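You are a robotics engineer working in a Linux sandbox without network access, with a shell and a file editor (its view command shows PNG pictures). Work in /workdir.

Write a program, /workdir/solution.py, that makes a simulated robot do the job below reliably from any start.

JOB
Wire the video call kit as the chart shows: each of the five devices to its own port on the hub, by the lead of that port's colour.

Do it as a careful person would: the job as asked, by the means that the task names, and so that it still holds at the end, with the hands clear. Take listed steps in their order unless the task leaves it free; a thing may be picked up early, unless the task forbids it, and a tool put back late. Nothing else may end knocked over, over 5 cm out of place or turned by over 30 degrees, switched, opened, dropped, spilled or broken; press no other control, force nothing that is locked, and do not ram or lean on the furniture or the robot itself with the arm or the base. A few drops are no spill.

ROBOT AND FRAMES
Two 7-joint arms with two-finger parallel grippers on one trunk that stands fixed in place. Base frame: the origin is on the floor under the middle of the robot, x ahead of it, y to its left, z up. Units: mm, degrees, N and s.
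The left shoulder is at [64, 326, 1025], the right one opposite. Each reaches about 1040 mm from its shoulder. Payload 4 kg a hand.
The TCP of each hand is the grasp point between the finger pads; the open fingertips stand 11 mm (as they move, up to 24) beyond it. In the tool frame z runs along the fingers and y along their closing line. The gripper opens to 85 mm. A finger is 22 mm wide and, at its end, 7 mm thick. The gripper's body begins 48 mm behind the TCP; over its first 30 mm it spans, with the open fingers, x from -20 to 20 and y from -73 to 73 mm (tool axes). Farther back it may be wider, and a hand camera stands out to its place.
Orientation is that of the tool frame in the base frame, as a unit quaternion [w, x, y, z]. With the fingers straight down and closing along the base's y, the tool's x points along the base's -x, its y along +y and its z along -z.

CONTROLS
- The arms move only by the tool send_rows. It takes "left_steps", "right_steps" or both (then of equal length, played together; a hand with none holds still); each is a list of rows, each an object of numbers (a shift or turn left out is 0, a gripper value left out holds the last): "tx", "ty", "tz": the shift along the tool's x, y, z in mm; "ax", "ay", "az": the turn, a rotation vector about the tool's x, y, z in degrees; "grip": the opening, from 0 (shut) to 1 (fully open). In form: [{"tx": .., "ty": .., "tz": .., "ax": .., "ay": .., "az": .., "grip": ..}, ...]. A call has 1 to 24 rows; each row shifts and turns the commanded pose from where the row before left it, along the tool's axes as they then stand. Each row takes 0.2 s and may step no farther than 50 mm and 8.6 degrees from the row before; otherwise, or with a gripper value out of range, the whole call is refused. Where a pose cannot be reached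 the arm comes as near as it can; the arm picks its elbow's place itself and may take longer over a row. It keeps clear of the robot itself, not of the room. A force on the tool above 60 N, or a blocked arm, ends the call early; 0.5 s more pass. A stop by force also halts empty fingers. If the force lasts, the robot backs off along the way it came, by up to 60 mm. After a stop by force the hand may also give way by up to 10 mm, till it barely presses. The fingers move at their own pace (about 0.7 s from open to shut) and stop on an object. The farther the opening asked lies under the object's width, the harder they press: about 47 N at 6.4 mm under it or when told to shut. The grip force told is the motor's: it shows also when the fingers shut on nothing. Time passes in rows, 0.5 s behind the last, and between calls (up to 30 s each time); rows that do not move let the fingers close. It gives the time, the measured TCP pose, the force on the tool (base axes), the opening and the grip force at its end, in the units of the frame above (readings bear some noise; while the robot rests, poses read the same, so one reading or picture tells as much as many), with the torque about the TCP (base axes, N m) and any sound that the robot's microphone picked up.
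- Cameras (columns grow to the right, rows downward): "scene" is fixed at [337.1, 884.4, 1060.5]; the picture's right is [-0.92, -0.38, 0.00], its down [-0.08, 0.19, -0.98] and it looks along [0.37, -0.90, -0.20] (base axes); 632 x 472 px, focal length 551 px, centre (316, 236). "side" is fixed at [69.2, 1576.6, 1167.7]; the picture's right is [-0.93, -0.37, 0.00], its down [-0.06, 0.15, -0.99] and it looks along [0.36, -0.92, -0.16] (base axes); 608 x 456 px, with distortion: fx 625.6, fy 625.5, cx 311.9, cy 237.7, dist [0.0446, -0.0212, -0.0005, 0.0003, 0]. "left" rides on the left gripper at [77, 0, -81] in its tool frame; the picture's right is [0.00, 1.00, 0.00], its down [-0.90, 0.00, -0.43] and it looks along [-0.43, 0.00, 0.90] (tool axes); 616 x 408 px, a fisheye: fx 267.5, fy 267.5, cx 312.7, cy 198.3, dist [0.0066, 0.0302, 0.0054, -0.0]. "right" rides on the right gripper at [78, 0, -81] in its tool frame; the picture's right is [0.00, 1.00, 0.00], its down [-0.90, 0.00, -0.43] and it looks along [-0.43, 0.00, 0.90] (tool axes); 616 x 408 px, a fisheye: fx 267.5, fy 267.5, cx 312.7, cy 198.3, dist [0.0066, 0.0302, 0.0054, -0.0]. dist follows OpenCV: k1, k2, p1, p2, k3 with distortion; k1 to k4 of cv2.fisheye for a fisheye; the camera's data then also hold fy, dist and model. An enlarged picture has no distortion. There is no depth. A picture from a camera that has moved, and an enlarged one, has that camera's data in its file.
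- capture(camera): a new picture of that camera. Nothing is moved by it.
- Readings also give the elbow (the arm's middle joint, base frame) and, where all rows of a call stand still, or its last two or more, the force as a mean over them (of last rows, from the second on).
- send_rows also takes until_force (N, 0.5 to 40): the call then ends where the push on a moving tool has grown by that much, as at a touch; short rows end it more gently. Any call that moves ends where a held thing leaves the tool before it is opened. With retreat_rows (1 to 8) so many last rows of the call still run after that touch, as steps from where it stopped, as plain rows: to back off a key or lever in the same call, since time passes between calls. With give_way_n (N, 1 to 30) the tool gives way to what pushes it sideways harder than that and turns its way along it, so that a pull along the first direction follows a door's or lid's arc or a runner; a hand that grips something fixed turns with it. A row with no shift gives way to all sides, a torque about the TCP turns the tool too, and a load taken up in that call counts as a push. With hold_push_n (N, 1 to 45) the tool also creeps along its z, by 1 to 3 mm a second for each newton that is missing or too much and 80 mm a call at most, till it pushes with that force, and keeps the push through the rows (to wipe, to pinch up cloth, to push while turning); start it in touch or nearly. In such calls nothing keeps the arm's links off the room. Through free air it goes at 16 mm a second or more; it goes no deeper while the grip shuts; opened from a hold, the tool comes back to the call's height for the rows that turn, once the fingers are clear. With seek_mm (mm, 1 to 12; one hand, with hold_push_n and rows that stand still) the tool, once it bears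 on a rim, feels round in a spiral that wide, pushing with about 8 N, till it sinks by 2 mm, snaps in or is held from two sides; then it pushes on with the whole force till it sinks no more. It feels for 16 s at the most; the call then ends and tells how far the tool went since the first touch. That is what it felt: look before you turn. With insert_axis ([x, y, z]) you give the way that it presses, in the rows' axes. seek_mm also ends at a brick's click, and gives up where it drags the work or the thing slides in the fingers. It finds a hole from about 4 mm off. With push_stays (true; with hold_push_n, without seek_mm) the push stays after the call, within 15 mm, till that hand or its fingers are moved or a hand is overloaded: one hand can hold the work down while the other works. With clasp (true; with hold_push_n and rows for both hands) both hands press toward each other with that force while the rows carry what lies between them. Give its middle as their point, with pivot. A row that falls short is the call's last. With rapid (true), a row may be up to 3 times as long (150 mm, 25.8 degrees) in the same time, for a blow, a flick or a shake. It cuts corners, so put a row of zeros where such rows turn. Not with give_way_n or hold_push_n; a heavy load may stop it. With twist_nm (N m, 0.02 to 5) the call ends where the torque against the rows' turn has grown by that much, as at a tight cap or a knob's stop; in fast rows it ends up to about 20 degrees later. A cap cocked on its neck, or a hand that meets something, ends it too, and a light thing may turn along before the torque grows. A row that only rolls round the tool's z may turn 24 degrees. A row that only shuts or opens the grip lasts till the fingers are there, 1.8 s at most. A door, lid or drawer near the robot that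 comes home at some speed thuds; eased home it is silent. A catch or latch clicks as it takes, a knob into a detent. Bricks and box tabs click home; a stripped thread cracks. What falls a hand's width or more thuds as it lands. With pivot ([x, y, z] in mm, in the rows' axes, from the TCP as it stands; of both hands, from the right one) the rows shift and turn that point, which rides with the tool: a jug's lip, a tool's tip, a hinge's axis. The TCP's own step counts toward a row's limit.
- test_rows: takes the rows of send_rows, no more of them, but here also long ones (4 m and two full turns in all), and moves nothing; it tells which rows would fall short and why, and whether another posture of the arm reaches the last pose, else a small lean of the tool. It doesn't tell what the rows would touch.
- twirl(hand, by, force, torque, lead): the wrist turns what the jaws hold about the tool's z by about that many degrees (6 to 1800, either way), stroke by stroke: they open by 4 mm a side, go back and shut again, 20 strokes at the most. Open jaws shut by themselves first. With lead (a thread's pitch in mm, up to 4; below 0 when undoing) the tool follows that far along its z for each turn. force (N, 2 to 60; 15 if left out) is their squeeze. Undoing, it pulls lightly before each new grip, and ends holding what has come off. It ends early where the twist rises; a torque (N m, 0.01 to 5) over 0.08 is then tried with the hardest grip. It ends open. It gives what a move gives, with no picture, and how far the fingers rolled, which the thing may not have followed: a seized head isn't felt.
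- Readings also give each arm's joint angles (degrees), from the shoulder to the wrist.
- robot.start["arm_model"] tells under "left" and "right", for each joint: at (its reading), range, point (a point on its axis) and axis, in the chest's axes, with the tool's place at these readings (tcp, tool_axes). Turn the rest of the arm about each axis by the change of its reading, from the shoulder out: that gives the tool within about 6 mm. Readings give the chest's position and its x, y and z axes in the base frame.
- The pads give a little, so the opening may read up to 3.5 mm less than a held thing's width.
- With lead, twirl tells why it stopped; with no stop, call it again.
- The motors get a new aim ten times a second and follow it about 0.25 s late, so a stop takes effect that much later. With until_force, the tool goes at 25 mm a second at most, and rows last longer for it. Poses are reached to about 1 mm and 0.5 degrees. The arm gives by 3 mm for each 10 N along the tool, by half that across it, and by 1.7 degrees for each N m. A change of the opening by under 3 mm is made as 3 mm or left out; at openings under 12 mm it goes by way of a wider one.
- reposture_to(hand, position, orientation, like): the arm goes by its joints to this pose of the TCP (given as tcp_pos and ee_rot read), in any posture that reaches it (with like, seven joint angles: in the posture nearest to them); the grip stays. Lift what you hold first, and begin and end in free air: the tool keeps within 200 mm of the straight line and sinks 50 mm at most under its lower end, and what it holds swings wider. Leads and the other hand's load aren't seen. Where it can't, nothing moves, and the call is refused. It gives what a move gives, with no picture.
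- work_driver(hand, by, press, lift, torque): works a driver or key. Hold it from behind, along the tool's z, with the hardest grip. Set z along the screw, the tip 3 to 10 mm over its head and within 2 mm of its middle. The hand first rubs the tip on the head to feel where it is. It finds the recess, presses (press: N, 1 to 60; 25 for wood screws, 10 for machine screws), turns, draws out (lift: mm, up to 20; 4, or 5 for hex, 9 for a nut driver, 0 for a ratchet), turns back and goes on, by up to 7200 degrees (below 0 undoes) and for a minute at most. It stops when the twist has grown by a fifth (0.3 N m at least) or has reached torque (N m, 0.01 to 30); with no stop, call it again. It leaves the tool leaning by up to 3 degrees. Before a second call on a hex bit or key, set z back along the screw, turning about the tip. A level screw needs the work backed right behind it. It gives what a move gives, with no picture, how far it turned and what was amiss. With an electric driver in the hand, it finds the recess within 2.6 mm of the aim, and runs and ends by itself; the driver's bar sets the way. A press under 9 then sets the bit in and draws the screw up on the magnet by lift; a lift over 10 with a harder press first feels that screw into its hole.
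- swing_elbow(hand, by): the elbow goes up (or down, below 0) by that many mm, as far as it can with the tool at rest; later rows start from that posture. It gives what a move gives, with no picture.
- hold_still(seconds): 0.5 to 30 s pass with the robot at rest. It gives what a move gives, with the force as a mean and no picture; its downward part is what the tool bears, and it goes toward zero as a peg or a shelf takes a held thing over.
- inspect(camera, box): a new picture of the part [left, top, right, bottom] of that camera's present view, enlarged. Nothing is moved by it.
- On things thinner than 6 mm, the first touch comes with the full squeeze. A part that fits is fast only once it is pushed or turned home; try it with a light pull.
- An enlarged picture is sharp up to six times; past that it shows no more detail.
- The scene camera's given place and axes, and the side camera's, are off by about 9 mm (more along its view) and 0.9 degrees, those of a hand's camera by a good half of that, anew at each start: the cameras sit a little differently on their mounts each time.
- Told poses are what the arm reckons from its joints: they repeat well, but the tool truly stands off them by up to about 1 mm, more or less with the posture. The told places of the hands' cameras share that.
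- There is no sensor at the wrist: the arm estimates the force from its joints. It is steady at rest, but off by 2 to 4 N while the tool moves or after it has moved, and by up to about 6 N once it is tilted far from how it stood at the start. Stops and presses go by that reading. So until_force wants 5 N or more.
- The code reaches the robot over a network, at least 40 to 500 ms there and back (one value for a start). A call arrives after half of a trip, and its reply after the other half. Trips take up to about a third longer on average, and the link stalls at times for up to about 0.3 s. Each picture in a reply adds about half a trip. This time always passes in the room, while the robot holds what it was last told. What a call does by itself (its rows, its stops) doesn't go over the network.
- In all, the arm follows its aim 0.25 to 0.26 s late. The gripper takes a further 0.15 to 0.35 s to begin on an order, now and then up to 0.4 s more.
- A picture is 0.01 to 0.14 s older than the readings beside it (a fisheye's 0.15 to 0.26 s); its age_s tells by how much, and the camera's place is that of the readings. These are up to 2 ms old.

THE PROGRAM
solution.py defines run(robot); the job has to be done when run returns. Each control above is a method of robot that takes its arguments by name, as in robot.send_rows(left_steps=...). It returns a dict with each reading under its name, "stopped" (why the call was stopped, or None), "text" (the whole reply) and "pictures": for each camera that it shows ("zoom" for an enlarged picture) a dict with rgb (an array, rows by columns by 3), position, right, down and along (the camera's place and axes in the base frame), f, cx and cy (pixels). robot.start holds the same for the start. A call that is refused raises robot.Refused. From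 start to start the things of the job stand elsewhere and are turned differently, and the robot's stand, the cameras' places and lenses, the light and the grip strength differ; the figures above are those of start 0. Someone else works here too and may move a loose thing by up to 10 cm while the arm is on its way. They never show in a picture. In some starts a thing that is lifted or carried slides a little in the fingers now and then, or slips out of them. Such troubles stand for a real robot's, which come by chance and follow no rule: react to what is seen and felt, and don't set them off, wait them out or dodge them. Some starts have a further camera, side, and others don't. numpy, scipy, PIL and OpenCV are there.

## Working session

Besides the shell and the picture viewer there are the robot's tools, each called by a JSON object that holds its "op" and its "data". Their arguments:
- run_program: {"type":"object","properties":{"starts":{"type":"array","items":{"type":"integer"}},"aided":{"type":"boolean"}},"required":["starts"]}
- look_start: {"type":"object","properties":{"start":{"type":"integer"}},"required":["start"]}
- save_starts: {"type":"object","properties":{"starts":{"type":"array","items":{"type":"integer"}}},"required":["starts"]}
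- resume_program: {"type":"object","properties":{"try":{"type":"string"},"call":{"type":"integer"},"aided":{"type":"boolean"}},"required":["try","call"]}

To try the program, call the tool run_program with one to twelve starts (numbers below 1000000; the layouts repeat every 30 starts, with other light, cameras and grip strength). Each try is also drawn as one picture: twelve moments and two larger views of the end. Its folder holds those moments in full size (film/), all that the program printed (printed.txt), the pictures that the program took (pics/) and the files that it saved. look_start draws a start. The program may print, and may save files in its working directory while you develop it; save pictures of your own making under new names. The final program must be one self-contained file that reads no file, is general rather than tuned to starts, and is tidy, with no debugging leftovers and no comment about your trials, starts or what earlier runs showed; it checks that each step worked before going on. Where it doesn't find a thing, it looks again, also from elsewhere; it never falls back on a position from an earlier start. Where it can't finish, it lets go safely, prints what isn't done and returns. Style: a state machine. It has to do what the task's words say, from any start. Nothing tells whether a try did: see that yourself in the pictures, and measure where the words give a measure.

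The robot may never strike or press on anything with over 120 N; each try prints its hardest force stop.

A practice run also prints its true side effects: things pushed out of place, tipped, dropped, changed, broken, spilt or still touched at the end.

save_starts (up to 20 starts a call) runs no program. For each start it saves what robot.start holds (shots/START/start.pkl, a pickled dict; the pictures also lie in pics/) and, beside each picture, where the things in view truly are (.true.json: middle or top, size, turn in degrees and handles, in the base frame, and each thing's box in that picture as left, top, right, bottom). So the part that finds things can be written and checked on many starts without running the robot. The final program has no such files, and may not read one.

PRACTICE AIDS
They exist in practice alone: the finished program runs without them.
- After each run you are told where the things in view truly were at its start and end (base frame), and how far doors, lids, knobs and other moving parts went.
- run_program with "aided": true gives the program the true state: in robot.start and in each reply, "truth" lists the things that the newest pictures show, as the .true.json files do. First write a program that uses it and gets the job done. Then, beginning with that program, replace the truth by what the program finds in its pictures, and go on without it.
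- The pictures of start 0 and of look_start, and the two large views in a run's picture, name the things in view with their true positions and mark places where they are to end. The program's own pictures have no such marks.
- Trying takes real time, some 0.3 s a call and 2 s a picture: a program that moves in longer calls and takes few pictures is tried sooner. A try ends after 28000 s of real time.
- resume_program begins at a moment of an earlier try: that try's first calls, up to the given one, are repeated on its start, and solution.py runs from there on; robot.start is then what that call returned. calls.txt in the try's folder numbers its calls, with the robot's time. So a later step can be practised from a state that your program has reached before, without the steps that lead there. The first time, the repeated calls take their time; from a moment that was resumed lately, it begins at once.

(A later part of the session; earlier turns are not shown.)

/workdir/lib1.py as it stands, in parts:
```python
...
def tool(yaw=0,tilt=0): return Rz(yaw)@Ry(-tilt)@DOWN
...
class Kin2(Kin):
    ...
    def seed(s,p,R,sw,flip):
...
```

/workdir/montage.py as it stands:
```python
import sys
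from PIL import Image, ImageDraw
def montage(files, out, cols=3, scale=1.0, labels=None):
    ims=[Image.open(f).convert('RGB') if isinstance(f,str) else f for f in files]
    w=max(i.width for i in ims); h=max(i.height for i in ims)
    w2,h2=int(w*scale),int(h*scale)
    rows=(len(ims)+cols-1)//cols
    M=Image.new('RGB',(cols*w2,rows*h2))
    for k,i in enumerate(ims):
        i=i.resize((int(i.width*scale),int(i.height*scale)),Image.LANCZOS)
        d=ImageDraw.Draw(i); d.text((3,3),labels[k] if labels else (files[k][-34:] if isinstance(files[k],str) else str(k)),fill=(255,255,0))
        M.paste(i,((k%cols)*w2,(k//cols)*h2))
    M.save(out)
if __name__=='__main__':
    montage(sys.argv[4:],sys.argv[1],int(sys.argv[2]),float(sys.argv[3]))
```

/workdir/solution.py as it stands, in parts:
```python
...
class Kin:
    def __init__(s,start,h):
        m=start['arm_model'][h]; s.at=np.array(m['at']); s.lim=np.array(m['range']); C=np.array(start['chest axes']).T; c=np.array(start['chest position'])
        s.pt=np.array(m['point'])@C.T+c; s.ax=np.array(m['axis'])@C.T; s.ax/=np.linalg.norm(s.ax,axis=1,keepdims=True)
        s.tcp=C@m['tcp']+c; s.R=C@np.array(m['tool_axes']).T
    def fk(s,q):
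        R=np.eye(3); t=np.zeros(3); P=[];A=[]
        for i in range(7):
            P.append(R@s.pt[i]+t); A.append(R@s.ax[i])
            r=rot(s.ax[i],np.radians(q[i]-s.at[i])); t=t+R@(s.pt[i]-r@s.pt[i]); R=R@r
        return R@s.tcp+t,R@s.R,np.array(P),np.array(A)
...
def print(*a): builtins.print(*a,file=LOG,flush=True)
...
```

```bash
cd /workdir && cat geo0.py ports0.py ba0.py meas0.py lastlog.sh; ls shots/0 shots/0/pics; cat shots/0/pics/000_left.true.json | head -80
```

```text
import numpy as np, cv2
from lib0 import *
class Cam:
    def __init__(s,p):
        s.rgb=p.get('rgb'); s.pos=np.array(p['position'],float)
        M=np.array([p['right'],p['down'],p['along']],float).T
        U,_,V=np.linalg.svd(M); s.R=U@V
        s.f=p['f']; s.cx=p['cx']; s.cy=p['cy']; s.model=p.get('model'); s.dist=p.get('dist')
    def project(s,P):
        c=(np.asarray(P,float)-s.pos)@s.R
        if s.model=='fisheye':
            r=np.hypot(c[...,0],c[...,1])+1e-9; t=np.arctan2(r,c[...,2]); k=s.dist; t2=t*t
            g=t*(1+t2*(k[0]+t2*(k[1]+t2*(k[2]+t2*k[3]))))/r
        else: g=1/np.maximum(c[...,2],1e-6)
        return np.stack([s.cx+s.f*g*c[...,0],s.cy+s.f*g*c[...,1]],-1)
    def rays(s,uv):
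        uv=np.asarray(uv,float); x=(uv[...,0]-s.cx)/s.f; y=(uv[...,1]-s.cy)/s.f
        if s.model=='fisheye':
            d=np.hypot(x,y)+1e-9; t=d.copy(); k=s.dist
            for _ in range(12):
                t2=t*t; t=d/(1+t2*(k[0]+t2*(k[1]+t2*(k[2]+t2*k[3]))))
            c=np.stack([x/d*np.sin(t),y/d*np.sin(t),np.cos(t)],-1)
        else:
            c=np.stack([x,y,np.ones_like(x)],-1); c/=np.linalg.norm(c,axis=-1,keepdims=True)
        return c@s.R.T
    def ortho(s,o,u,v,nu,nv,interp=cv2.INTER_LINEAR):
        P=np.asarray(o)+np.arange(nu)[None,:,None]*np.asarray(u)+np.arange(nv)[:,None,None]*np.asarray(v)
        m=(s.project(P)-0.5).astype(np.float32)
        return cv2.remap(s.rgb,m[...,0],m[...,1],interp)
from geo0 import *
from scipy.optimize import least_squares
FW,FH=32.,24.
def colour_name(rgb):
    r,g,b=rgb/ max(rgb.max(),1)
    if min(r,g,b)>0.7: return 'white'
    if r>0.8 and g>0.6 and b<0.5: return 'yellow'
    if r==1 and g<0.5: return 'red'
    if g==1 and r<0.7 and b<0.75: return 'green'
    if b==1 and r<0.6: return 'blue'
def find_frames(cam,x0=720,res=0.5):
    o=np.array([x0,cam.pos[1]+300,860]); u=np.array([0,-res,0]); v=np.array([0,0,-res])
    im=cam.ortho(o,u,v,int(600/res),int(160/res))
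    V=cv2.GaussianBlur(im.max(2),(0,0),1.0)
    out=[]
    for th in (70,90,110,140):
        m=(V>th).astype(np.uint8)
        cs,hi=cv2.findContours(m,cv2.RETR_CCOMP,cv2.CHAIN_APPROX_NONE)
        for i,c in enumerate(cs):
            if hi[0,i,3]>=0 or hi[0,i,2]<0: continue
            (cx,cy),(w,h),a=cv2.minAreaRect(c); x,y,w2,h2=cv2.boundingRect(c)
            if not(0.7<w2*res/FW<1.4 and 0.85<w2/h2/(FW/FH)<1.15 and cv2.contourArea(c)>0.85*w2*h2): continue
            col=np.median(im[y:y+h2,x:x+w2].reshape(-1,3),0)
            P=o+u*cx+v*cy
            if any(np.linalg.norm(P-q[1])<10 for q in out): continue
            out.append((colour_name(col),P,w2*res/FW,col))
    return out
def refine(cam,P,s=1.0,res=0.1):
    n=np.array([int(44/res),int(34/res)])
    u=np.array([0,-res*s,0]); v=np.array([0,0,-res*s]); o=P-u*(n[0]-1)/2-v*(n[1]-1)/2
    im=cam.ortho(o,u,v,*n).astype(np.float32).max(2)**2.2
    im=cv2.GaussianBlur(im,(0,0),2)
    lines=[]
    for ax,sg in ((0,-1),(0,1),(1,-1),(1,1)):
        A=im if ax==0 else im.T
        half=(FW,FH)[ax]/2/res; span=(FH,FW)[ax]/2/res-3/res
        c=(n[ax]-1)/2; c2=(n[1-ax]-1)/2
        js=np.arange(int(c2-span),int(c2+span),4); e=[]
        i0=int(c+sg*half-2.5/res); i1=int(c+sg*half+2.5/res)
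        for j in js:
            g=np.maximum(-sg*np.diff(A[j,i0:i1]),0); g=np.maximum(g-0.3*g.max(),0)
            e.append(i0+0.5+(g*np.arange(len(g))).sum()/(g.sum()+1e-9))
        k=np.polyfit(js-c2,np.array(e)-c,1); lines.append((k,np.std(np.polyval(k,js-c2)-np.array(e)+c)*res))
    C=[]
    for a,b in ((0,2),(1,2),(1,3),(0,3)):
        ka,kb=lines[a][0],lines[b][0]
        x=(ka[0]*kb[1]+ka[1])/(1-ka[0]*kb[0]); y=kb[0]*x+kb[1]; C.append(P+u*x+v*y)
    return np.array(C),max(l[1] for l in lines)
import pickle,sys
from ports0 import *
D=pickle.load(open(sys.argv[1],'rb'))
obs=[]
for i,d in enumerate(D):
    if i%2==0: continue
    c=Cam(d['pic'])
    for name,P,s,col in find_frames(c):
        C,e=refine(c,P,s)
        print(i,d['hand'],name,np.round(C.mean(0),1),round(s,3),col,round(e,3))
        if e<0.08: obs.append((i,d['hand'],name,C.mean(0),c,c.project(C)))
ids=[];pts=[]
for o in obs:
    for k,p in enumerate(pts):
        if p[0]==o[2] and abs(p[1][1]-o[3][1])<25: ids.append(k);break
    else: ids.append(len(pts)); pts.append((o[2],o[3]))
off=np.array([[0,1,1],[0,-1,1],[0,-1,-1],[0,1,-1]])/2
def res(x,full=False):
    r=[]
    for o,k in zip(obs,ids):
        m=x[0:6] if o[1]=='left' else x[6:12]
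        c=o[4]; c2=Cam.__new__(Cam); c2.__dict__.update(c.__dict__)
        c2.pos=c.pos+c.R@m[:3]; c2.R=c.R@Rot.from_rotvec(m[3:],degrees=True).as_matrix()
        C=x[15+3*k:18+3*k]+(off*[0,x[12],x[13]])@Rz(x[14]).T
        r.append((c2.project(C)-o[5])*np.linalg.norm(C[0]-c.pos)/c.f)
    return np.array(r) if full else np.r_[np.ravel(r),x[:12]*0.01]
x0=np.r_[np.zeros(12),FW,FH,0,np.ravel([p[1] for p in pts])]
s=least_squares(res,x0)
x=s.x; np.set_printoptions(precision=2,suppress=True)
print(x[:6],x[6:12],x[12:15])
for k,p in sorted(enumerate(pts),key=lambda t:t[1][1][1]): print(p[0],x[15+3*k:18+3*k],ids.count(k))
R=res(x,True)
for o,r in zip(obs,R): print(o[0],o[1],o[2],r.mean(0),r.std(0))
import pickle
from geo0 import *
from PIL import Image, ImageDraw
from montage import montage
CAL={'left':np.array([-4,-0.34,-7.88,-0.42,0.07,0.53]),'right':np.array([0.76,6.79,1.88,-0.01,0.52,-0.41])}
def cal(d):
    c=Cam(d['pic']); m=CAL[d['hand']]; c.pos=c.pos+c.R@m[:3]; c.R=c.R@Rot.from_rotvec(m[3:],degrees=True).as_matrix(); return c
if __name__=='__main__':
  D=pickle.load(open('runs/005_start0/data.pkl','rb'))
  ims=[]
  for i,c0,yaw,z in ((0,(551,314),-6,746),(1,(645,305),-7,749),(3,(641,-6),-6,750),(4,(577,-143),24,752)):
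    c=cal(D[i]); u=Rz(90+yaw)@[.1,0,0]; v=Rz(yaw)@[.1,0,0]
    im=Image.fromarray(c.ortho(np.array([*c0,z])-u*400-v*150,u,v,800,300)); d=ImageDraw.Draw(im)
    for k in range(0,800,10): d.line([k,0,k,20 if k%100==0 else 12 if k%50==0 else 5],fill='white')
    for k in range(0,300,10): d.line([0,k,20 if k%50==0 else 5,k],fill='white')
    d.ellipse([398,148,402,152],fill='magenta')
    ims.append(im)
  montage(ims,'tmp/m1.png',2,1.0)
#!/bin/bash
d=$(ls -d /workdir/runs/*/ | tail -1); echo $d; cat $d/printed.txt | cut -c1-${1:-220}
shots/0:
pics
start.pkl

shots/0/pics:
000_left.json
000_left.png
000_left.true.json
000_right.json
000_right.png
000_right.true.json
000_scene.json
000_scene.png
000_scene.true.json
000_side.json
000_side.png
000_side.true.json
{"time_s": 0.0, "things": [{"name": "blue lead", "centre": [642.0, 183.0, 742.0], "corners": [[611.0, 123.0, 742.0], [687.0, 119.0, 742.0], [686.0, 277.0, 745.0], [573.0, 202.0, 742.0]], "top_z": 745.0, "box": [220, 185, 309, 246]}, {"name": "blue plug", "centre": [645.0, 305.0, 745.0], "size": [17.0, 11.0, 49.0], "yaw": -7.0, "tilt": 90, "foot_top_z": [740.0, 751.0], "box": [309, 217, 335, 228]}, {"name": "blue plug", "centre": [689.0, 299.0, 745.0], "size": [17.0, 11.0, 49.0], "yaw": -8.0, "tilt": 90, "foot_top_z": [740.0, 751.0], "box": [307, 236, 331, 247]}, {"name": "yellow lead", "centre": [606.0, -246.0, 744.0], "corners": [[621.0, -311.0, 745.0], [649.0, -294.0, 746.0], [587.0, -166.0, 747.0], [552.0, -183.0, 747.0]], "top_z": 747.0, "box": [72, 183, 108, 223]}, {"name": "yellow plug", "centre": [540.0, -161.0, 747.0], "size": [16.0, 14.0, 53.0], "yaw": 28.0, "tilt": 90, "foot_top_z": [740.0, 754.0], "box": [97, 170, 112, 186]}, {"name": "yellow plug", "centre": [577.0, -143.0, 747.0], "size": [16.0, 14.0, 53.0],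 "yaw": 24.0, "tilt": 90, "foot_top_z": [740.0, 754.0], "box": [107, 186, 123, 200]}, {"name": "green lead", "centre": [547.0, -9.0, 743.0], "corners": [[534.0, -90.0, 742.0], [600.0, 70.0, 747.0], [559.0, 86.0, 747.0], [503.0, -78.0, 742.0]], "top_z": 747.0, "box": [125, 152, 204, 204]}, {"name": "green plug", "centre": [568.0, 108.0, 747.0], "size": [16.0, 14.0, 53.0], "yaw": -21.0, "tilt": 90, "foot_top_z": [740.0, 754.0], "box": [203, 179, 230, 195]}, {"name": "green plug", "centre": [609.0, 93.0, 747.0], "size": [16.0, 14.0, 53.0], "yaw": -21.0, "tilt": 90, "foot_top_z": [740.0, 754.0], "box": [200, 199, 225, 215]}, {"name": "red lead", "centre": [543.0, 193.0, 743.0], "corners": [[537.0, 109.0, 742.0], [592.0, 284.0, 746.0], [548.0, 289.0, 746.0], [505.0, 120.0, 742.0]], "top_z": 746.0, "box": [211, 150, 311, 198]}, {"name": "red plug", "centre": [551.0, 314.0, 746.0], "size": [12.0, 12.0, 54.0], "yaw": -6.0, "tilt": 90, "foot_top_z": [740.0, 752.0], "box": [311, 173, 341, 181]}, {"name": "red plug", "centre": [595.0, 309.0, 746.0], "size": [12.0, 12.0, 54.0], "yaw": -6.0, "tilt": 90, "foot_top_z": [740.0, 752.0], "box": [309, 195, 338, 203]}, {"name": "white lead", "centre": [652.0, -173.0, 743.0], "corners": [[658.0, -292.0, 742.0], [682.0, -46.0, 746.0], [638.0, -29.0, 746.0], [624.0, -288.0, 744.0]], "top_z": 746.0, "box": [79, 209, 163, 237]}, {"name": "white plug", "centre": [641.0, -6.0, 746.0], "size": [21.0, 12.0, 49.0], "yaw": -6.0, "tilt": 90, "foot_top_z": [740.0, 752.0], "box": [162, 214, 183, 227]}, {"name": "white plug", "centre": [682.0, -24.0, 746.0], "size": [21.0, 12.0, 49.0], "yaw": 0.0, "tilt": 90, "foot_top_z": [740.0, 752.0], "box": [160, 231, 181, 242]}]}
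```

View /workdir/start0/pics/000_scene.png

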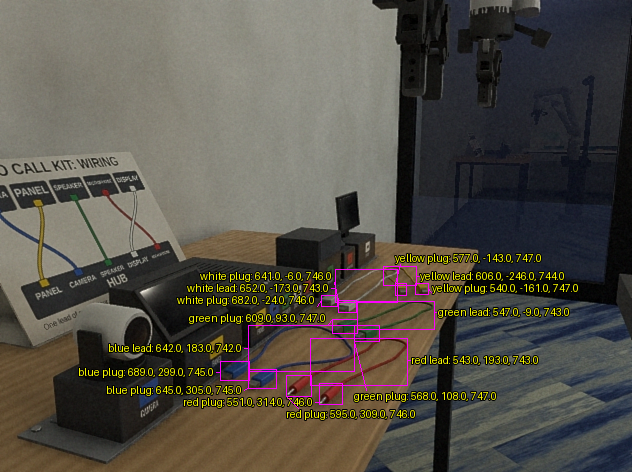

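```bash
cd /workdir && cat montage.py; python3 - <<'E'
import pickle, numpy as np
for i in range(30):
    s=pickle.load(open(f'shots/{i}/start.pkl','rb'))
    p=s['pictures']
    print(i, list(p), np.round(p['scene']['position']), p['scene']['rgb'].shape, round(p['scene']['f']), np.round(s['left_tcp_pos']), np.round(s['right_tcp_pos']), p['left']['rgb'].shape, round(p['left']['f']), s['chest position'])
E
```

```text
import sys
from PIL import Image, ImageDraw
def montage(files, out, cols=3, scale=1.0, labels=None):
    ims=[Image.open(f).convert('RGB') if isinstance(f,str) else f for f in files]
    w=max(i.width for i in ims); h=max(i.height for i in ims)
    w2,h2=int(w*scale),int(h*scale)
    rows=(len(ims)+cols-1)//cols
    M=Image.new('RGB',(cols*w2,rows*h2))
    for k,i in enumerate(ims):
        i=i.resize((int(i.width*scale),int(i.height*scale)),Image.LANCZOS)
        d=ImageDraw.Draw(i); d.text((3,3),labels[k] if labels else (files[k][-34:] if isinstance(files[k],str) else str(k)),fill=(255,255,0))
        M.paste(i,((k%cols)*w2,(k//cols)*h2))
    M.save(out)
if __name__=='__main__':
    montage(sys.argv[4:],sys.argv[1],int(sys.argv[2]),float(sys.argv[3]))
0 ['scene', 'right', 'left', 'side'] [ 337.  884. 1060.] (472, 632, 3) 551 [ 458.  291. 1099.] [ 436. -144. 1104.] (408, 616, 3) 268 [0.1, 0.1, 1024.8]
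1 ['scene', 'right', 'left', 'side'] [  49.  710. 1197.] (472, 632, 3) 600 [ 453.  299. 1061.] [ 456.  -62. 1020.] (408, 616, 3) 268 [-0.1, -0.0, 1024.7]
2 ['scene', 'right', 'left', 'side'] [ 282. -723. 1116.] (472, 632, 3) 605 [ 495.  224. 1063.] [ 509. -190. 1037.] (408, 616, 3) 268 [0.0, 0.0, 1024.8]
3 ['scene', 'right', 'left', 'side'] [ 271. -632. 1229.] (472, 632, 3) 568 [ 469.  274. 1112.] [ 534. -101. 1008.] (408, 616, 3) 268 [0.1, -0.2, 1024.7]
4 ['scene', 'right', 'left', 'side'] [ 160. -558. 1229.] (472, 632, 3) 560 [ 472.  269. 1072.] [ 454.  -74. 1085.] (408, 616, 3) 268 [-0.1, -0.0, 1024.9]
5 ['scene', 'right', 'left', 'side'] [ 309. -700. 1224.] (472, 632, 3) 566 [ 453.  301. 1048.] [ 442. -128. 1103.] (408, 616, 3) 268 [-0.0, -0.1, 1024.7]
6 ['scene', 'right', 'left', 'side'] [ 407. -590. 1511.] (472, 632, 3) 532 [ 512.  332. 1021.] [ 448. -104. 1112.] (408, 616, 3) 268 [-0.0, 0.0, 1024.8]
7 ['scene', 'right', 'left', 'side'] [ 238.  924. 1084.] (472, 632, 3) 592 [ 474.  267. 1078.] [ 446. -110. 1094.] (408, 616, 3) 268 [0.0, -0.0, 1024.7]
8 ['scene', 'right', 'left', 'side'] [ 458. -725. 1386.] (472, 632, 3) 517 [ 515.  176. 1033.] [ 432. -156. 1064.] (408, 616, 3) 268 [0.0, 0.1, 1024.7]
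9 ['scene', 'right', 'left', 'side'] [ 216. -749. 1091.] (472, 632, 3) 594 [ 478.  259. 1063.] [ 511. -185. 1031.] (408, 616, 3) 268 [0.1, 0.1, 1024.8]
10 ['scene', 'right', 'left', 'side'] [ 372.  924. 1259.] (472, 632, 3) 528 [ 403.  220. 1089.] [ 514. -174. 1014.] (408, 616, 3) 268 [0.0, 0.2, 1025.0]
11 ['scene', 'right', 'left', 'side'] [ 393. -598. 1480.] (472, 632, 3) 530 [ 526.  314. 1064.] [ 434. -152. 1110.] (408, 616, 3) 268 [0.0, -0.0, 1024.8]
12 ['scene', 'right', 'left', 'side'] [ 318. 1031. 1105.] (472, 632, 3) 588 [ 454.  353. 1052.] [ 445. -117. 1097.] (408, 616, 3) 268 [-0.0, 0.0, 1024.8]
13 ['scene', 'right', 'left', 'side'] [ 169. -659. 1127.] (472, 632, 3) 569 [ 488.  239. 1054.] [ 512. -182. 1022.] (408, 616, 3) 268 [0.2, -0.0, 1024.8]
14 ['scene', 'right', 'left', 'side'] [ 156.  772. 1057.] (472, 632, 3) 542 [ 475.  264. 1076.] [ 521. -154. 1006.] (408, 616, 3) 268 [0.1, 0.1, 1024.9]
15 ['scene', 'right', 'left', 'side'] [  49. -570. 1114.] (472, 632, 3) 645 [ 458.  293. 1041.] [ 436. -146. 1064.] (408, 616, 3) 268 [0.2, 0.1, 1024.9]
16 ['scene', 'right', 'left', 'side'] [ 192. -605. 1215.] (472, 632, 3) 575 [ 482.  250. 1039.] [ 436. -147. 1114.] (408, 616, 3) 268 [-0.0, 0.1, 1024.9]
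17 ['scene', 'right', 'left', 'side'] [ 269.  840. 1078.] (472, 632, 3) 566 [ 465.  283. 1052.] [ 427. -171. 1061.] (408, 616, 3) 268 [0.0, -0.1, 1024.8]
18 ['scene', 'right', 'left', 'side'] [ 154.  824. 1180.] (472, 632, 3) 565 [ 530.  334. 1007.] [ 520. -158. 1036.] (408, 616, 3) 268 [0.1, 0.0, 1024.9]
19 ['scene', 'right', 'left', 'side'] [ 151. -555. 1076.] (472, 632, 3) 556 [ 426.  337. 1093.] [ 373.  -52. 1044.] (408, 616, 3) 268 [-0.0, 0.1, 1024.7]
20 ['scene', 'right', 'left', 'side'] [ 157.  740. 1082.] (472, 632, 3) 562 [ 434.  150. 1087.] [ 408. -213. 1102.] (408, 616, 3) 268 [0.1, -0.0, 1024.8]
21 ['scene', 'right', 'left', 'side'] [ 289. -700. 1191.] (472, 632, 3) 543 [ 403.  222. 1115.] [ 517. -167. 1022.] (408, 616, 3) 268 [-0.0, -0.0, 1024.8]
22 ['scene', 'right', 'left', 'side'] [ 189.  880. 1192.] (472, 632, 3) 576 [ 525.  382. 1033.] [ 517. -168. 1026.] (408, 616, 3) 268 [0.0, 0.1, 1024.7]
23 ['scene', 'right', 'left', 'side'] [ 363. -615. 1242.] (472, 632, 3) 562 [ 546.  435. 1054.] [ 372.  -53. 1036.] (408, 616, 3) 268 [0.0, 0.1, 1024.8]
24 ['scene', 'right', 'left', 'side'] [ 424. -656. 1425.] (472, 632, 3) 532 [ 485.  244. 1062.] [ 437. -146. 1056.] (408, 616, 3) 268 [-0.0, -0.1, 1024.8]
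25 ['scene', 'right', 'left', 'side'] [ 294. -666. 1446.] (472, 632, 3) 541 [ 505.  200. 1033.] [ 419. -189. 1084.] (408, 616, 3) 268 [-0.0, 0.0, 1024.7]
26 ['scene', 'right', 'left', 'side'] [ 252.  885. 1137.] (472, 632, 3) 546 [ 438.  322. 1059.] [ 441. -127. 1044.] (408, 616, 3) 268 [0.1, -0.0, 1024.8]
27 ['scene', 'right', 'left', 'side'] [ 393. -643. 1233.] (472, 632, 3) 575 [ 476.  408. 1085.] [ 455.  -69. 1081.] (408, 616, 3) 268 [0.0, -0.0, 1024.6]
28 ['scene', 'right', 'left', 'side'] [ 134.  792. 1140.] (472, 632, 3) 564 [ 482.  251. 1044.] [ 438. -137. 1066.] (408, 616, 3) 268 [0.2, -0.2, 1024.8]
29 ['scene', 'right', 'left', 'side'] [ 279. -712. 1130.] (472, 632, 3) 581 [ 481.  253. 1072.] [ 428. -167. 1110.] (408, 616, 3) 268 [-0.1, 0.1, 1024.9]
```

```bash
cd /workdir && python3 - <<'E'
import pickle, numpy as np
from lib1 import *
s=pickle.load(open('shots/0/start.pkl','rb'))
print([k for k in s])
for h in ('left','right'):
    k=Kin2(s,h); print(h,k.lim.tolist(),k.S,k.sg)
    for y in ((-50,200,450,650) if h=='left' else (100,-150,-400)):
      for flip in (0,1):
        for sw in (10,45,70):
          line=''
          for yaw in range(-360,361,15):
            R=tool(yaw,15); p=np.array([590,y,765.])
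            q=k.seed(p,R,sw,flip)
            if q is None: line+='.'; continue
            bad=[i for i in range(7) if not(k.lim[i,0]+3<q[i]<k.lim[i,1]-3)]
            line+=str(bad[0]+1) if bad else '#'
          print(y,flip,sw,line[:24],line[24],line[25:])
E
python3 - <<'E'
import pickle, numpy as np
from PIL import Image
from montage import montage
ims=[];lab=[]
for r in ('007','008'):
    D=pickle.load(open(f'/workdir/runs/{r}_start0/data.pkl','rb'))
    print(r,[(i,d['hand'][0],d['tag'],d['pic']['rgb'].shape[:2]) for i,d in enumerate(D)])
    for i,d in enumerate(D): ims.append(Image.fromarray(d['pic']['rgb'])); lab.append(f'{r} {i}')
montage(ims[:15],'/workdir/tmp/m1.png',5,0.5,lab)
E
```

```text
['stopped', 'text', 'time', 'left_tcp_pos', 'left_ee_rot', 'left_ft_force', 'left_moment', 'left_grip_width', 'left_grip_force', 'left_joint angles', 'left_elbow', 'right_tcp_pos', 'right_ee_rot', 'right_ft_force', 'right_moment', 'right_grip_width', 'right_grip_force', 'right_joint angles', 'right_elbow', 'chest position', 'chest axes', 'pictures', 'arm_model']
left [[-175.0, 175.0], [-126.0, 126.0], [-175.0, 175.0], [2.0, 145.0], [-175.0, 175.0], [-117.0, 117.0], [-175.0, 175.0]] [  60.2  330.1 1024.8] [-1.  1.  1.  1.]
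-50 0 10 #####################7## # ####################7###
-50 0 45 ####################7### # ###################7####
-50 0 70 ###################7#### # ##################7#####
-50 1 10 #########775555555555### # ########775555555555####
-50 1 45 #########7############## # ########7###############
-50 1 70 #########7############## # ########7###############
200 0 10 ######################7# # #####################7##
200 0 45 ######################## # ########################
200 0 70 ####################7### # ###################7####
200 1 10 ##########775555555555## # #########775555555555###
200 1 45 #########7############## # ########7###############
200 1 70 ########7############### # #######7################
450 0 10 7####################### 7 #######################7
450 0 45 ######################7# # #####################7##
450 0 70 ######################7# # #####################7##
450 1 10 ############7#5555555555 # ###########7#5555555555#
450 1 45 ##########77############ # #########77#############
450 1 70 ##########7############# # #########7##############
650 0 10 ######################## # ########################
650 0 45 7####################### 7 #######################7
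650 0 70 ######################## # ########################
650 1 10 5#############7555555555 5 #############75555555555
650 1 45 #############7########## # ############7###########
650 1 70 ############77########## # ###########77###########
right [[-175.0, 175.0], [-126.0, 126.0], [-175.0, 175.0], [2.0, 145.0], [-175.0, 175.0], [-117.0, 117.0], [-175.0, 175.0]] [  60.  -329.9 1024.8] [ 1. -1. -1. -1.]
100 0 10 ###7########.......##### # ##7########.......######
100 0 45 ####7#######.......##### # ###7#######.......######
100 0 70 #####7######.......##### # ####7######.......######
100 1 10 ####55555555.......##### # ###55555555.......######
100 1 45 ############.......##### # ###########.......######
100 1 70 ############.......##### # ###########.......######
-150 0 10 ##7##################### # #7######################
-150 0 45 ####7################### # ###7####################
-150 0 70 ####7################### # ###7####################
-150 1 10 ###5555555555#7######### # ##5555555555#7##########
-150 1 45 ###############77####### # ##############77########
-150 1 70 ################7####### # ###############7########
-400 0 10 ######################## # ########################
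-400 0 45 ##7##################### # #7######################
-400 0 70 ###7#################### # ##7#####################
-400 1 10 ##555555555#7########### # #555555555#7############
-400 1 45 ##############7######### # #############7##########
-400 1 70 ##############77######## # #############77#########
007 [(0, 'l', '', (616, 616)), (1, 'l', '', (408, 616)), (2, 'l', '', (616, 616)), (3, 'l', '', (408, 616)), (4, 'l', '', (408, 616)), (5, 'l', '', (616, 616)), (6, 'l', '', (616, 616)), (7, 'l', '', (408, 616)), (8, 'l', '', (616, 616))]
008 [(0, 'l', '', (616, 616)), (1, 'l', '', (616, 616)), (2, 'l', '', (616, 616)), (3, 'l', '', (616, 616)), (4, 'l', '', (616, 616)), (5, 'l', '', (616, 616)), (6, 'r', '', (616, 616)), (7, 'r', '', (616, 616)), (8, 'r', '', (616, 616)), (9, 'r', '', (616, 616)), (10, 'l', '', (616, 616)), (11, 'l', '', (616, 616)), (12, 'l', '', (616, 616)), (13, 'l', '', (616, 616)), (14, 'r', '', (616, 616)), (15, 'r', '', (616, 616)), (16, 'r', '', (616, 616)), (17, 'r', '', (616, 616)), (18, 'r', '', (616, 616)), (19, 'r', '', (616, 616))]
```

View /workdir/tmp/m1.png

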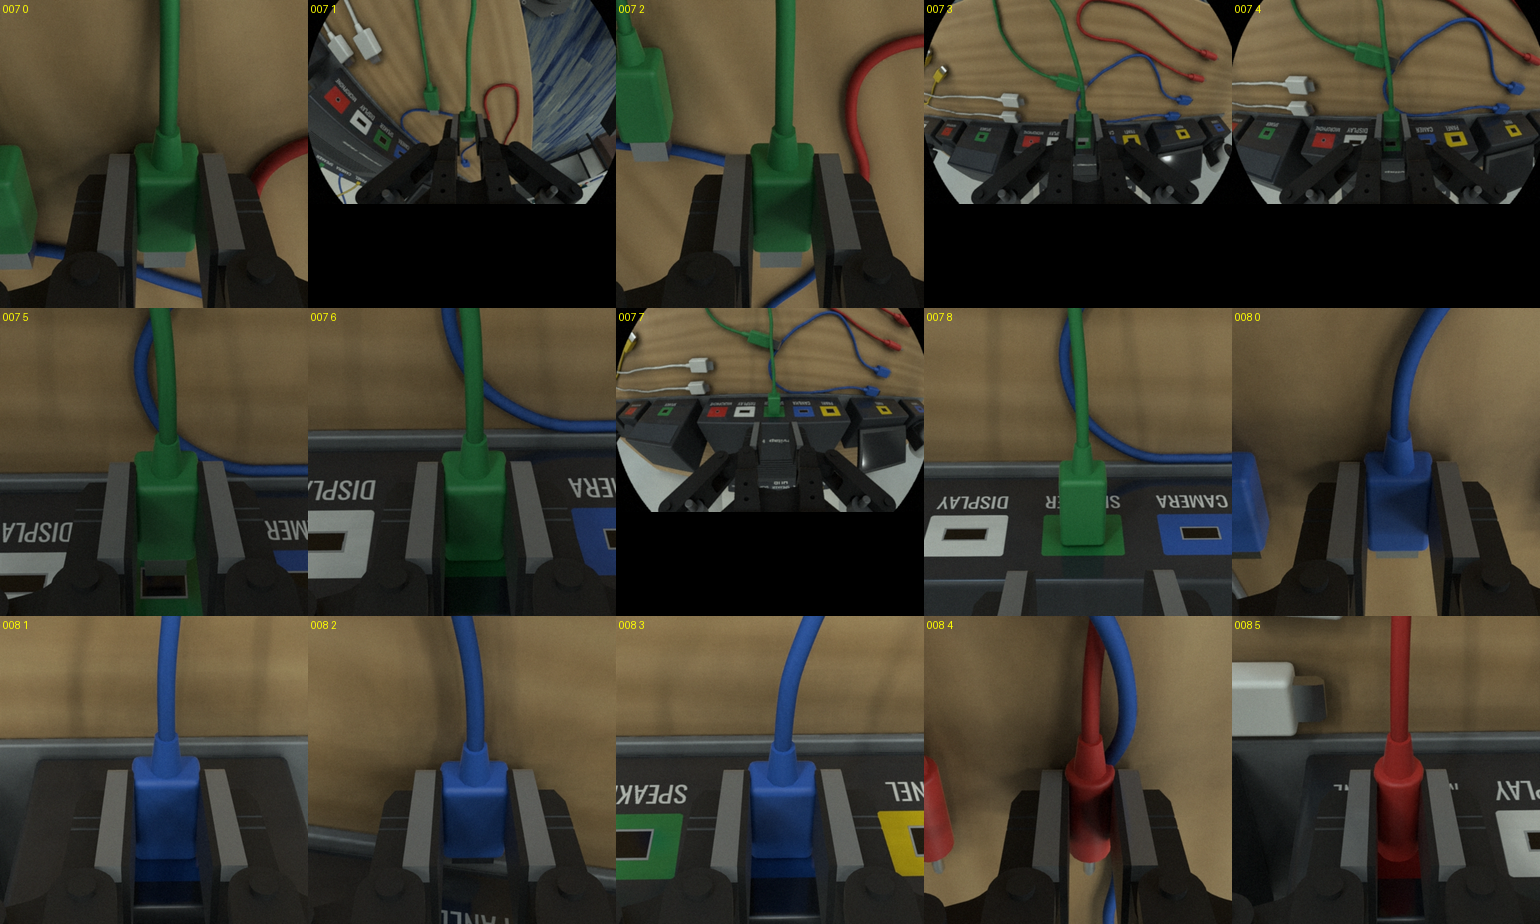

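```bash
mkdir -p /workdir/src && cd /workdir && cat > src/p1_base.py <<'E'
"""Wire a video call kit: every lead joins the two ports that bear its colour.

Lengths are in mm and angles in degrees, in the base frame. A plug's frame has its origin in the
middle of the body, x toward the nose and z up. The ports stand in a row and face the robot.
"""
from collections import namedtuple
from itertools import product

import cv2
import numpy as np
from scipy.optimize import least_squares
from scipy.spatial.transform import Rotation

Shape = namedtuple("Shape", "width height nose nose_width round")
SHAPES = {
    "red": Shape(12, 12, 14, 3.5, True),
    "green": Shape(16, 14, 13, 11.7, False),
    "blue": Shape(17, 11, 9, 12, False),
    "yellow": Shape(16, 14, 13, 11.7, False),
    "white": Shape(21, 12, 9, 14, False),
}
COLOURS = list(SHAPES)
BODY, RELIEF, CORD = 30.0, 10.0, 4.0   # lengths of a plug's body and strain relief; cord diameter
FRAME = np.array([30.0, 22.0])         # the coloured frame round a port
PORT_HEIGHT = 41.8                     # of the ports over the table
FULL_OPENING = 85.0
TIP = 24.0                             # nearly shut fingertips beyond the TCP
X, Y, Z = np.eye(3)


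# ---------------------------------------------------------------- geometry

def unit(v):
    return v / (np.linalg.norm(v, axis=-1, keepdims=True) + 1e-12)


def turn(vector):
    """The rotation matrix of a rotation vector."""
    return Rotation.from_rotvec(vector, degrees=True).as_matrix()


def turn_between(a, b):
    """The rotation vector, in a's axes, that takes a to b."""
    return Rotation.from_matrix(a.T @ b).as_rotvec(degrees=True)


def wrap(angle):
    return (angle + 180) % 360 - 180


def heading(v):
    return np.degrees(np.arctan2(v[1], v[0]))


def tool_axes(yaw=0.0, tilt=0.0, lean=0.0):
    """Fingers down, camera behind them; tilted back toward the camera, leant to the right."""
    return turn(yaw * Z) @ turn(lean * X) @ turn(-tilt * Y) @ np.diag([-1.0, 1.0, -1.0])


def grid(*axes):
    return np.stack(np.meshgrid(*axes, indexing="ij"), -1).reshape(-1, len(axes))


class View:
    """A camera's place and lens, with its picture if it has one."""

    def __init__(self, data):
        self.rgb = data.get("rgb")
        self.position = np.array(data["position"], float)
        u, _, v = np.linalg.svd(np.array([data["right"], data["down"], data["along"]], float).T)
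        self.axes = u @ v
        self.focal = data["f"]
        self.centre = np.array([data["cx"], data["cy"]], float)
        self.fisheye = data["dist"] if data.get("model") == "fisheye" else None

    def placed(self, position, axes):
        view = object.__new__(View)
        view.__dict__.update(self.__dict__, position=position, axes=axes)
        return view

    def corrected(self, error):
        """This view, shifted and turned in its own axes by a mounting error."""
        return self.placed(self.position + self.axes @ error[:3], self.axes @ turn(error[3:]))

    def project(self, points):
        c = (points - self.position) @ self.axes
        if self.fisheye is None:
            return self.centre + self.focal * c[..., :2] / np.maximum(c[..., 2:], 1e-3)
        angle = np.arctan2(np.linalg.norm(c[..., :2], axis=-1, keepdims=True), c[..., 2:])
        radius = angle * np.polyval([*self.fisheye[::-1], 1], angle ** 2)
        return self.centre + self.focal * radius * unit(c[..., :2])

    def sees(self, points, margin=0):
        pixels = self.project(points)
        return ((pixels > margin) & (pixels < np.array(self.rgb.shape[1::-1]) - margin)).all(-1)

    def sample(self, image, points):
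        """The image's values at a two-dimensional array of points."""
        pixels = np.clip(self.project(points) - 0.5, -9, 9999).astype(np.float32)
        return cv2.remap(image, pixels, None, cv2.INTER_LINEAR)


# ---------------------------------------------------------------- arms

class Arm:
    """One arm with its gripper and camera. Rows continue from the aim, so the aim is tracked."""

    def __init__(self, robot, name, readings):
        self.robot, self.name, self.readings = robot, name, readings
        self.side = 1 if name == "left" else -1
        self.read_model(readings["arm_model"][name])
        self.aim = self.pose
        position, axes = self.pose
        lens = View(readings["pictures"][name])
        self.mount = lens.placed(axes.T @ (lens.position - position), axes.T @ lens.axes)
        self.mount_error = np.zeros(6)

    def read_model(self, model):
        """Link lengths and joint senses, from the arm stretched out with all joints at zero."""
        chest = np.array(self.readings["chest axes"]).T
        origin = np.array(self.readings["chest position"])
        points = np.array([*model["point"], model["tcp"]]) @ chest.T + origin
        axes = unit(np.array([*model["axis"], *model["tool_axes"]]) @ chest.T)
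        for i, angle in enumerate(model["at"]):
            back = turn(-angle * axes[i])
            points[i + 1:] = (points[i + 1:] - points[i]) @ back.T + points[i]
            axes[i + 1:] = axes[i + 1:] @ back.T
        self.shoulder = np.array([*points[0, :2], points[1, 2]])
        self.upper, self.fore, self.hand = np.diff(points[1::2, 2])
        self.sense = np.ones(7)
        self.sense[::2] = np.sign(axes[:7:2, 2])
        self.zero_axes = axes[7:].T
        self.limits = np.array(model["range"]) + [4, -4]

    @property
    def pose(self):
        w, x, y, z = self.readings[self.name + "_ee_rot"]
        return (np.array(self.readings[self.name + "_tcp_pos"], float),
                Rotation.from_quat([x, y, z, w]).as_matrix())

    @property
    def joints(self):
        return np.array(self.readings[self.name + "_joint angles"])

    @property
    def flipped(self):
        return bool(self.joints[5] < 0)

    @property
    def force(self):
        return np.array(self.readings[self.name + "_ft_force"])

    @property
    def opening(self):
        return self.readings[self.name + "_grip_width"]

    def spare_reach(self, position, axes):
        wrist = position - self.hand * axes[:, 2]
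        return self.upper + self.fore - np.linalg.norm(wrist - self.shoulder)

    def posture(self, position, axes, flipped, swivels=(45, 60, 30, 75)):
        """Joint angles for a pose, elbow up and out; None if it is out of reach."""
        if self.spare_reach(position, axes) < 8:
            return None
        wrist = position - self.hand * axes[:, 2] - self.shoulder
        distance, toward = np.linalg.norm(wrist), unit(wrist)
        along = (self.upper ** 2 - self.fore ** 2 + distance ** 2) / (2 * distance)
        up = unit(Z - toward[2] * toward) * np.sqrt(max(self.upper ** 2 - along ** 2, 0))
        for swivel in swivels:
            elbow = along * toward + turn(-self.side * swivel * toward) @ up
            frame, angles = np.eye(3), []
            for link in (elbow, wrist - elbow, axes[:, 2]):
                v = frame.T @ unit(link)
                angles += [heading(v), np.degrees(np.arccos(np.clip(v[2], -1, 1)))]
                frame = frame @ turn(angles[-2] * Z) @ turn(angles[-1] * Y)
            angles.append(heading((frame.T @ axes @ self.zero_axes.T)[:, 0]))
            if flipped:
                angles[4:] = angles[4] + 180, -angles[5], angles[6] + 180
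            angles = wrap(np.array(angles) * self.sense)
            if (angles > self.limits[:, 0]).all() and (angles < self.limits[:, 1]).all():
                return angles
        return None

    def arrived(self, within=4.0):
        (position, axes), (aim, aim_axes) = self.pose, self.aim
        return (np.linalg.norm(position - aim) < within
                and np.linalg.norm(turn_between(axes, aim_axes)) < within)

    def jump(self, position, axes, flipped=None):
        """Go through free air by the joints; the wrist stays as it is unless told or forced."""
        for flip in ((self.flipped, not self.flipped) if flipped is None else (flipped,)):
            like = self.posture(position, axes, flip)
            if like is None:
                continue
            x, y, z, w = Rotation.from_matrix(axes).as_quat().tolist()
            try:
                self.readings = self.robot.reposture_to(
                    hand=self.name, position=position.tolist(), orientation=[w, x, y, z],
                    like=like.tolist())
            except self.robot.Refused as refusal:
                log("refused", self.name, position, refusal)  #DEV
                continue
            self.aim = self.pose if self.readings["stopped"] else (position, axes)
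            log_arm("jump", self)  #DEV
            return not self.readings["stopped"] and self.arrived()
        return False

    def send(self, rows, **options):
        self.readings = self.robot.send_rows(**{self.name + "_steps": rows}, **options)
        if self.readings["stopped"]:
            self.aim = self.pose
        log_arm("rows %d %s" % (len(rows), options or ""), self)  #DEV
        return not self.readings["stopped"]

    def move(self, *poses, step=40.0, opening=None, **options):
        """Move along straight lines through the poses. False if the move was stopped."""
        rows, aims = [], []
        position, axes = self.aim
        for goal, goal_axes in poses:
            shift, rotation = goal - position, turn_between(axes, goal_axes)
            count = int(max(np.linalg.norm(shift) / step, np.linalg.norm(rotation) / 8)) + 1
            for _ in range(count):
                values = (np.r_[axes.T @ shift, rotation] / count).tolist()
                rows.append(dict(zip(("tx", "ty", "tz", "ax", "ay", "az"), values)))
                position, axes = position + shift / count, axes @ turn(rotation / count)
                aims.append((position, axes))
        if opening is not None:
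            rows[0]["grip"] = float(opening / FULL_OPENING)
        for first in range(0, len(rows), 24):
            self.aim = aims[first:first + 24][-1]
            if not self.send(rows[first:first + 24], **options):
                return False
        return True

    def shift(self, by, **options):
        return self.move((self.aim[0] + by, self.aim[1]), **options)

    def grip(self, opening):
        self.send([{"grip": float(opening / FULL_OPENING)}])
        return self.opening

    def rest(self, seconds=0.5):
        self.readings = self.robot.hold_still(seconds=seconds)

    def camera(self, position, axes):
        """The hand camera as it stands with the tool at this pose."""
        told = self.mount.placed(position + axes @ self.mount.position, axes @ self.mount.axes)
        return told.corrected(self.mount_error)

    def facing(self, target, axes, distance, pitch=0.0):
        """The TCP's place from which the camera sees the target so far ahead of its middle."""
        camera = self.camera(np.zeros(3), axes)
        return target - distance * camera.axes @ turn(-pitch * X)[:, 2] - camera.position

    def zoom(self, points):
        """An enlarged picture of the points, with the camera's place as told; None if unseen."""
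        pixels = self.camera(*self.pose).project(points)
        size = self.mount.rgb.shape[1::-1]
        low, high = np.clip(pixels.min(0), 0, size), np.clip(pixels.max(0), 0, size)
        if min(high - low) < 12:
            return None
        box = [int(v) for v in (*low, *np.ceil(high))]
        reply = self.robot.inspect(camera=self.name, box=box)
        keep(self, reply)  #DEV
        return View(reply["pictures"]["zoom"])

    def look(self, points):
        view = self.zoom(points)
        return view and view.corrected(self.mount_error)
E
cat > src/dev.py <<'E'
import time as _time, pickle as _pickle
np.set_printoptions(precision=1, suppress=True, linewidth=220)
_T0 = _time.time(); _DATA = []; _TAG = ['']; _N = [0]
def log(*a):
    with open('log.txt', 'a') as f: print('%5.0f' % (_time.time() - _T0), *a, file=f)
def log_arm(tag, arm):
    _N[0] += 1
    p, R = arm.pose
    log('  .', tag, arm.name[0], p, 'err', p - arm.aim[0], '%.1f' % np.linalg.norm(turn_between(R, arm.aim[1])), 'F', arm.force, 'w', arm.opening, 't', arm.readings['time'], 'J', arm.joints.round().astype(int), arm.readings['stopped'] or '', arm.readings.get('sound') or '')
def keep(arm, reply):
    pic = {k: v for k, v in reply['pictures']['zoom'].items()}
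    d = dict(hand=arm.name, pic=pic, tag=_TAG[0], truth=reply.get('truth'), pose=arm.pose, error=arm.mount_error.copy(), opening=arm.opening, n=len(_DATA))
    log('  pic', len(_DATA), _TAG[0], arm.name[0])
    _DATA.append(0)
    dump('pic', d)
def dump(kind, d):
    with open('data.pkl', 'ab') as f: _pickle.dump((kind, d), f)
def tag(t): _TAG[0] = t
E
cat > src/p2_kit.py <<'E'


# ---------------------------------------------------------------- finding the ports

Sighting = namedtuple("Sighting", "arm colour middle view corners")
CORNERS = np.array([[0, 1, 1], [0, -1, 1], [0, -1, -1], [0, 1, -1]]) * [0, *FRAME / 2]


def upright_patch(middle, half_width, half_height, pitch):
    """Points of an upright plane across the robot's view, as rows and columns of a picture."""
    rows, columns = (np.arange(-int(h / pitch), int(h / pitch) + 1) * pitch
                     for h in (half_height, half_width))
    return middle - rows[:, None, None] * Z - columns[None, :, None] * Y


def name_colour(rgb):
    red, green, blue = rgb / max(rgb.max(), 1)
    if min(red, green, blue) > 0.62:
        return "white"
    if min(red, green) > 0.62:
        return "yellow"
    return COLOURS[int(np.argmax(rgb))]


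def frame_corners(view, middle):
    """The corners of the frame near this point, from lines through its edges; None if ragged."""
    pitch = 0.15
    light = view.sample(view.rgb, upright_patch(middle, *(FRAME / 2 + 5), pitch)).max(2) ** 2.2
    light = cv2.GaussianBlur(light, (0, 0), 1.5)
    lines = []
    for axis, sign in product((0, 1), (-1, 1)):
        image = light.T if axis else light
        along, across = ((np.arange(n) - (n - 1) / 2) * pitch for n in image.shape)
        rows = np.abs(along) < FRAME[1 - axis] / 2 - 4
        band = np.abs(across - sign * FRAME[axis] / 2) < 3
        slope = -sign * np.gradient(image, axis=1)[rows][:, band]
        weight = np.maximum(slope - 0.4 * slope.max(1, keepdims=True), 1e-9)
        edge = weight @ across[band] / weight.sum(1)
        lines.append(np.polyfit(along[rows], edge, 1))
        if np.std(np.polyval(lines[-1], along[rows]) - edge) > 0.2:
            return None
    corners = []
    for (a, b), (c, d) in ((lines[i], lines[j]) for i, j in ((0, 2), (1, 2), (1, 3), (0, 3))):
        right = (a * d + b) / (1 - a * c)
        corners.append(middle - right * Y - (c * right + d) * Z)
    return np.array(corners)


def find_frames(arm, told, middle):
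    """Port frames near the upright plane through this point: bright rings on a dark housing."""
    pitch = 0.5
    view = told.corrected(arm.mount_error)
    points = upright_patch(middle, 280, 80, pitch)
    image = view.sample(view.rgb, points)
    offset = np.abs(upright_patch(np.zeros(3), *(FRAME / 2 + 3), pitch)[..., 1:])
    inside = (offset < FRAME / 2).all(-1)
    ring = inside & (offset > [9.5, 7]).any(-1)
    template = np.where(ring, 1, np.where(inside & (offset > 2.5).any(-1), 0.5, 0))
    light = np.sqrt(image.max(2).astype(np.float32))
    score = cv2.matchTemplate(light, template.astype(np.float32), cv2.TM_CCOEFF_NORMED)
    peaks = (score > 0.66) & (score == cv2.dilate(score, np.ones((41, 41))))
    height, width = template.shape
    found = []
    for row, column in np.argwhere(peaks):
        centre = points[row + height // 2, column + width // 2]
        corners = frame_corners(view, centre)
        if corners is None or not view.sees(corners, 4).all():
            continue
        size = np.ptp(corners[:, 1:], axis=0) / FRAME
        if np.abs(size - 1).max() < 0.2 and abs(size[0] - size[1]) < 0.12:
            colour = name_colour(np.median(image[row:row + height, column:column + width][ring], 0))
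            found.append(Sighting(arm, colour, corners.mean(0), told, view.project(corners)))
    return found


def adjust(arms, sightings):
    """Fit the cameras' mounting errors and the ports' places to all the frames seen.

    Returns the ports as (colour, place, sightings).
    """
    groups = []
    for seen in sightings:
        group = next((g for g in groups if g[0].colour == seen.colour
                      and abs(g[0].middle[1] - seen.middle[1]) < 45), None)
        groups.append([seen]) if group is None else group.append(seen)

    def misfit(values):
        errors = dict(zip(arms, values[:12].reshape(2, 6)))
        corners = (CORNERS * (1 + values[12] / 100)) @ turn(values[13] * Z).T
        parts = [values[:12] / np.tile([20, 20, 20, 2, 2, 2], 2), values[12:14]]
        for group, place in zip(groups, values[14:].reshape(-1, 3)):
            for seen in group:
                view = seen.view.corrected(errors[seen.arm])
                scale = np.linalg.norm(place - view.position) / view.focal
                parts.append((view.project(place + corners) - seen.corners).ravel() * scale)
        return np.concatenate(parts)

    first = [np.median([s.middle for s in group], 0) for group in groups]
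    guess = np.concatenate([*(arm.mount_error for arm in arms), [0, 0], *first])
    fit = least_squares(misfit, guess, loss="soft_l1", f_scale=0.5, max_nfev=40)
    for arm, error in zip(arms, fit.x[:12].reshape(2, 6)):
        arm.mount_error = error
    log("adjust", len(sightings), np.round(fit.x[:14], 2).tolist(), "rms %.2f" % np.std(fit.fun[14:]))  #DEV
    return [(g[0].colour, place, g) for g, place in zip(groups, fit.x[14:].reshape(-1, 3))]
E
cat > src/x_collect.py <<'E'


def run(robot):
    arms = [Arm(robot, n, robot.start) for n in ("left", "right")]
    dump('start', {k: v for k, v in robot.start.items()})
    left, right = arms
    row = np.array([705., 0, 782])
    seen = []
    def park(a): a.jump(np.array([450., 480 * a.side, 1050]), tool_axes(0, 15), a.side < 0)
    def shot(a, target, yaw, tilt, dist, half, lean=0, pitch=0):
        R = tool_axes(yaw, tilt, lean)
        if not a.jump(a.facing(target, R, dist, pitch), R, a.side < 0): log('no reach', target, yaw, tilt); return
        v = a.zoom(target + grid([0], [-half, 0, half], [-45, 45]))
        f = find_frames(a, v, target); seen.extend(f)
        log([(s.colour, s.middle) for s in f])
    park(right); park(left)
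    tag('scan')
    for a, ys in ((left, (500, 260)), (right, (20, -220, -440))):
        for y in ys: shot(a, row + y * Y, 0, 30, 310, 160)
        park(a)
    ports = adjust(arms, seen)
    for c, p, g in ports: log(c, p, len(g))
    H = max([p[1] for c, p, g in ports if c == 'green'])
    tag('calib')
    for a in arms:
        for yaw, tilt, dist in ((0, 40, 270), (50, 25, 280), (0, 5, 280), (-50, 25, 280)):
            shot(a, row + H * Y, yaw if a.side < 0 else max(yaw, -30), tilt, dist, 115)
        for y in ((208, 340) if a.side > 0 else (-200, -318, -444)):
            shot(a, row + (H + y) * Y, 0, 20, 250, 60)
        park(a)
    ports = adjust(arms, seen)
    for c, p, g in sorted(ports, key=lambda t: t[1][1]): log(c, p, len(g))
    dump('kit', dict(ports=[(c, p) for c, p, g in ports], errors=[a.mount_error for a in arms]))
    tag('survey')
    for a, ys in ((left, (130, 400)), (right, (-150, -430))):
        for k, y in enumerate(ys):
            R = tool_axes(0, 5)
            cam = np.array([520 + 50 * k, H + y, 1100])
            a.jump(cam - a.camera(np.zeros(3), R).position, R, a.side < 0)
            for s in (-1, 1):
                a.look(grid([440, 580, 720], [H + y - s * 15, H + y + s * 290], [745]))
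        if a is left: park(a)
E
cat > build.py <<'E'
import sys,re
args=sys.argv[1:]
final='--final' in args; args=[a for a in args if a!='--final']
out='solution.py'
if '-o' in args: i=args.index('-o'); out=args[i+1]; args=args[:i]+args[i+2:]
import glob
parts=sorted(glob.glob('/workdir/src/p*.py'))
t=''.join(open(p).read() for p in parts)
if final:
    t=''.join(l for l in t.splitlines(True) if '#DEV' not in l)
    t=t.replace('except self.robot.Refused as refusal:','except self.robot.Refused:')
else:
    t+=''.join(open('/workdir/src/'+a+'.py').read() for a in ['dev']+args)
open('/workdir/'+out,'w').write(t); compile(t,out,'exec'); print(out,len(t.splitlines()),'lines')
E
python3 build.py x_collect && python3 - <<'E'
import pickle,numpy as np
import solution as S, lib1
s=pickle.load(open('shots/3/start.pkl','rb'))
for h in('left','right'):
    a=S.Arm(None,h,s); k=lib1.Kin2(s,h)
    print(a.shoulder,k.S,a.upper,a.fore,a.hand,k.L1,k.L2,k.L3)
    for fl in (0,1):
        p=np.array([600,100.,800]); R=S.tool_axes(20,15,5)
        q=a.posture(p,R,fl); print(q,k.seed(p,R,45,fl), k.fk(q)[0] if q is not None else None)
    print(a.mount.position,a.mount.axes.round(2).tolist())
E
```

```text
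solution.py 433 lines
[  60.2  329.8 1024.7] [  60.2  329.8 1024.7] 420.73023823465314 314.3577667696245 309.4999593813868 420.73023823465337 314.3577667696245 309.4999593813866
[  3.4  59.8 -54.2  82.8  67.7  68.9  87.1] [  3.4  59.8 -54.2  82.8  67.7  68.9  87.1] [594.7 104.2 808.8]
[   3.4   59.8  -54.2   82.8 -112.3  -68.9  -92.9] [   3.4   59.8  -54.2   82.8 -112.3  -68.9  -92.9] [595.3 104.4 809.1]
[ 76.6   0.1 -81.5] [[-0.0, -0.9, -0.43], [1.0, -0.0, 0.0], [-0.0, -0.43, 0.9]]
[  60.  -330.2 1024.7] [  60.  -330.2 1024.7] 420.74131471216424 314.35385231786654 309.5001410920022 420.74131471216424 314.3538523178663 309.5001410920024
[ 16.4  63.8 -51.5  68.5  58.1  55.6 127.2] [ 16.4  63.8 -51.5  68.5  58.2  55.6 127.2] [596.8  95.  809. ]
[  16.4   63.8  -51.5   68.5 -121.9  -55.6  -52.8] [  16.4   63.8  -51.5   68.5 -121.8  -55.6  -52.8] [597.4  94.8 809. ]
[ 77.2  -0.6 -81.7] [[-0.0, -0.9, -0.43], [1.0, -0.0, 0.0], [-0.0, -0.43, 0.9]]
```

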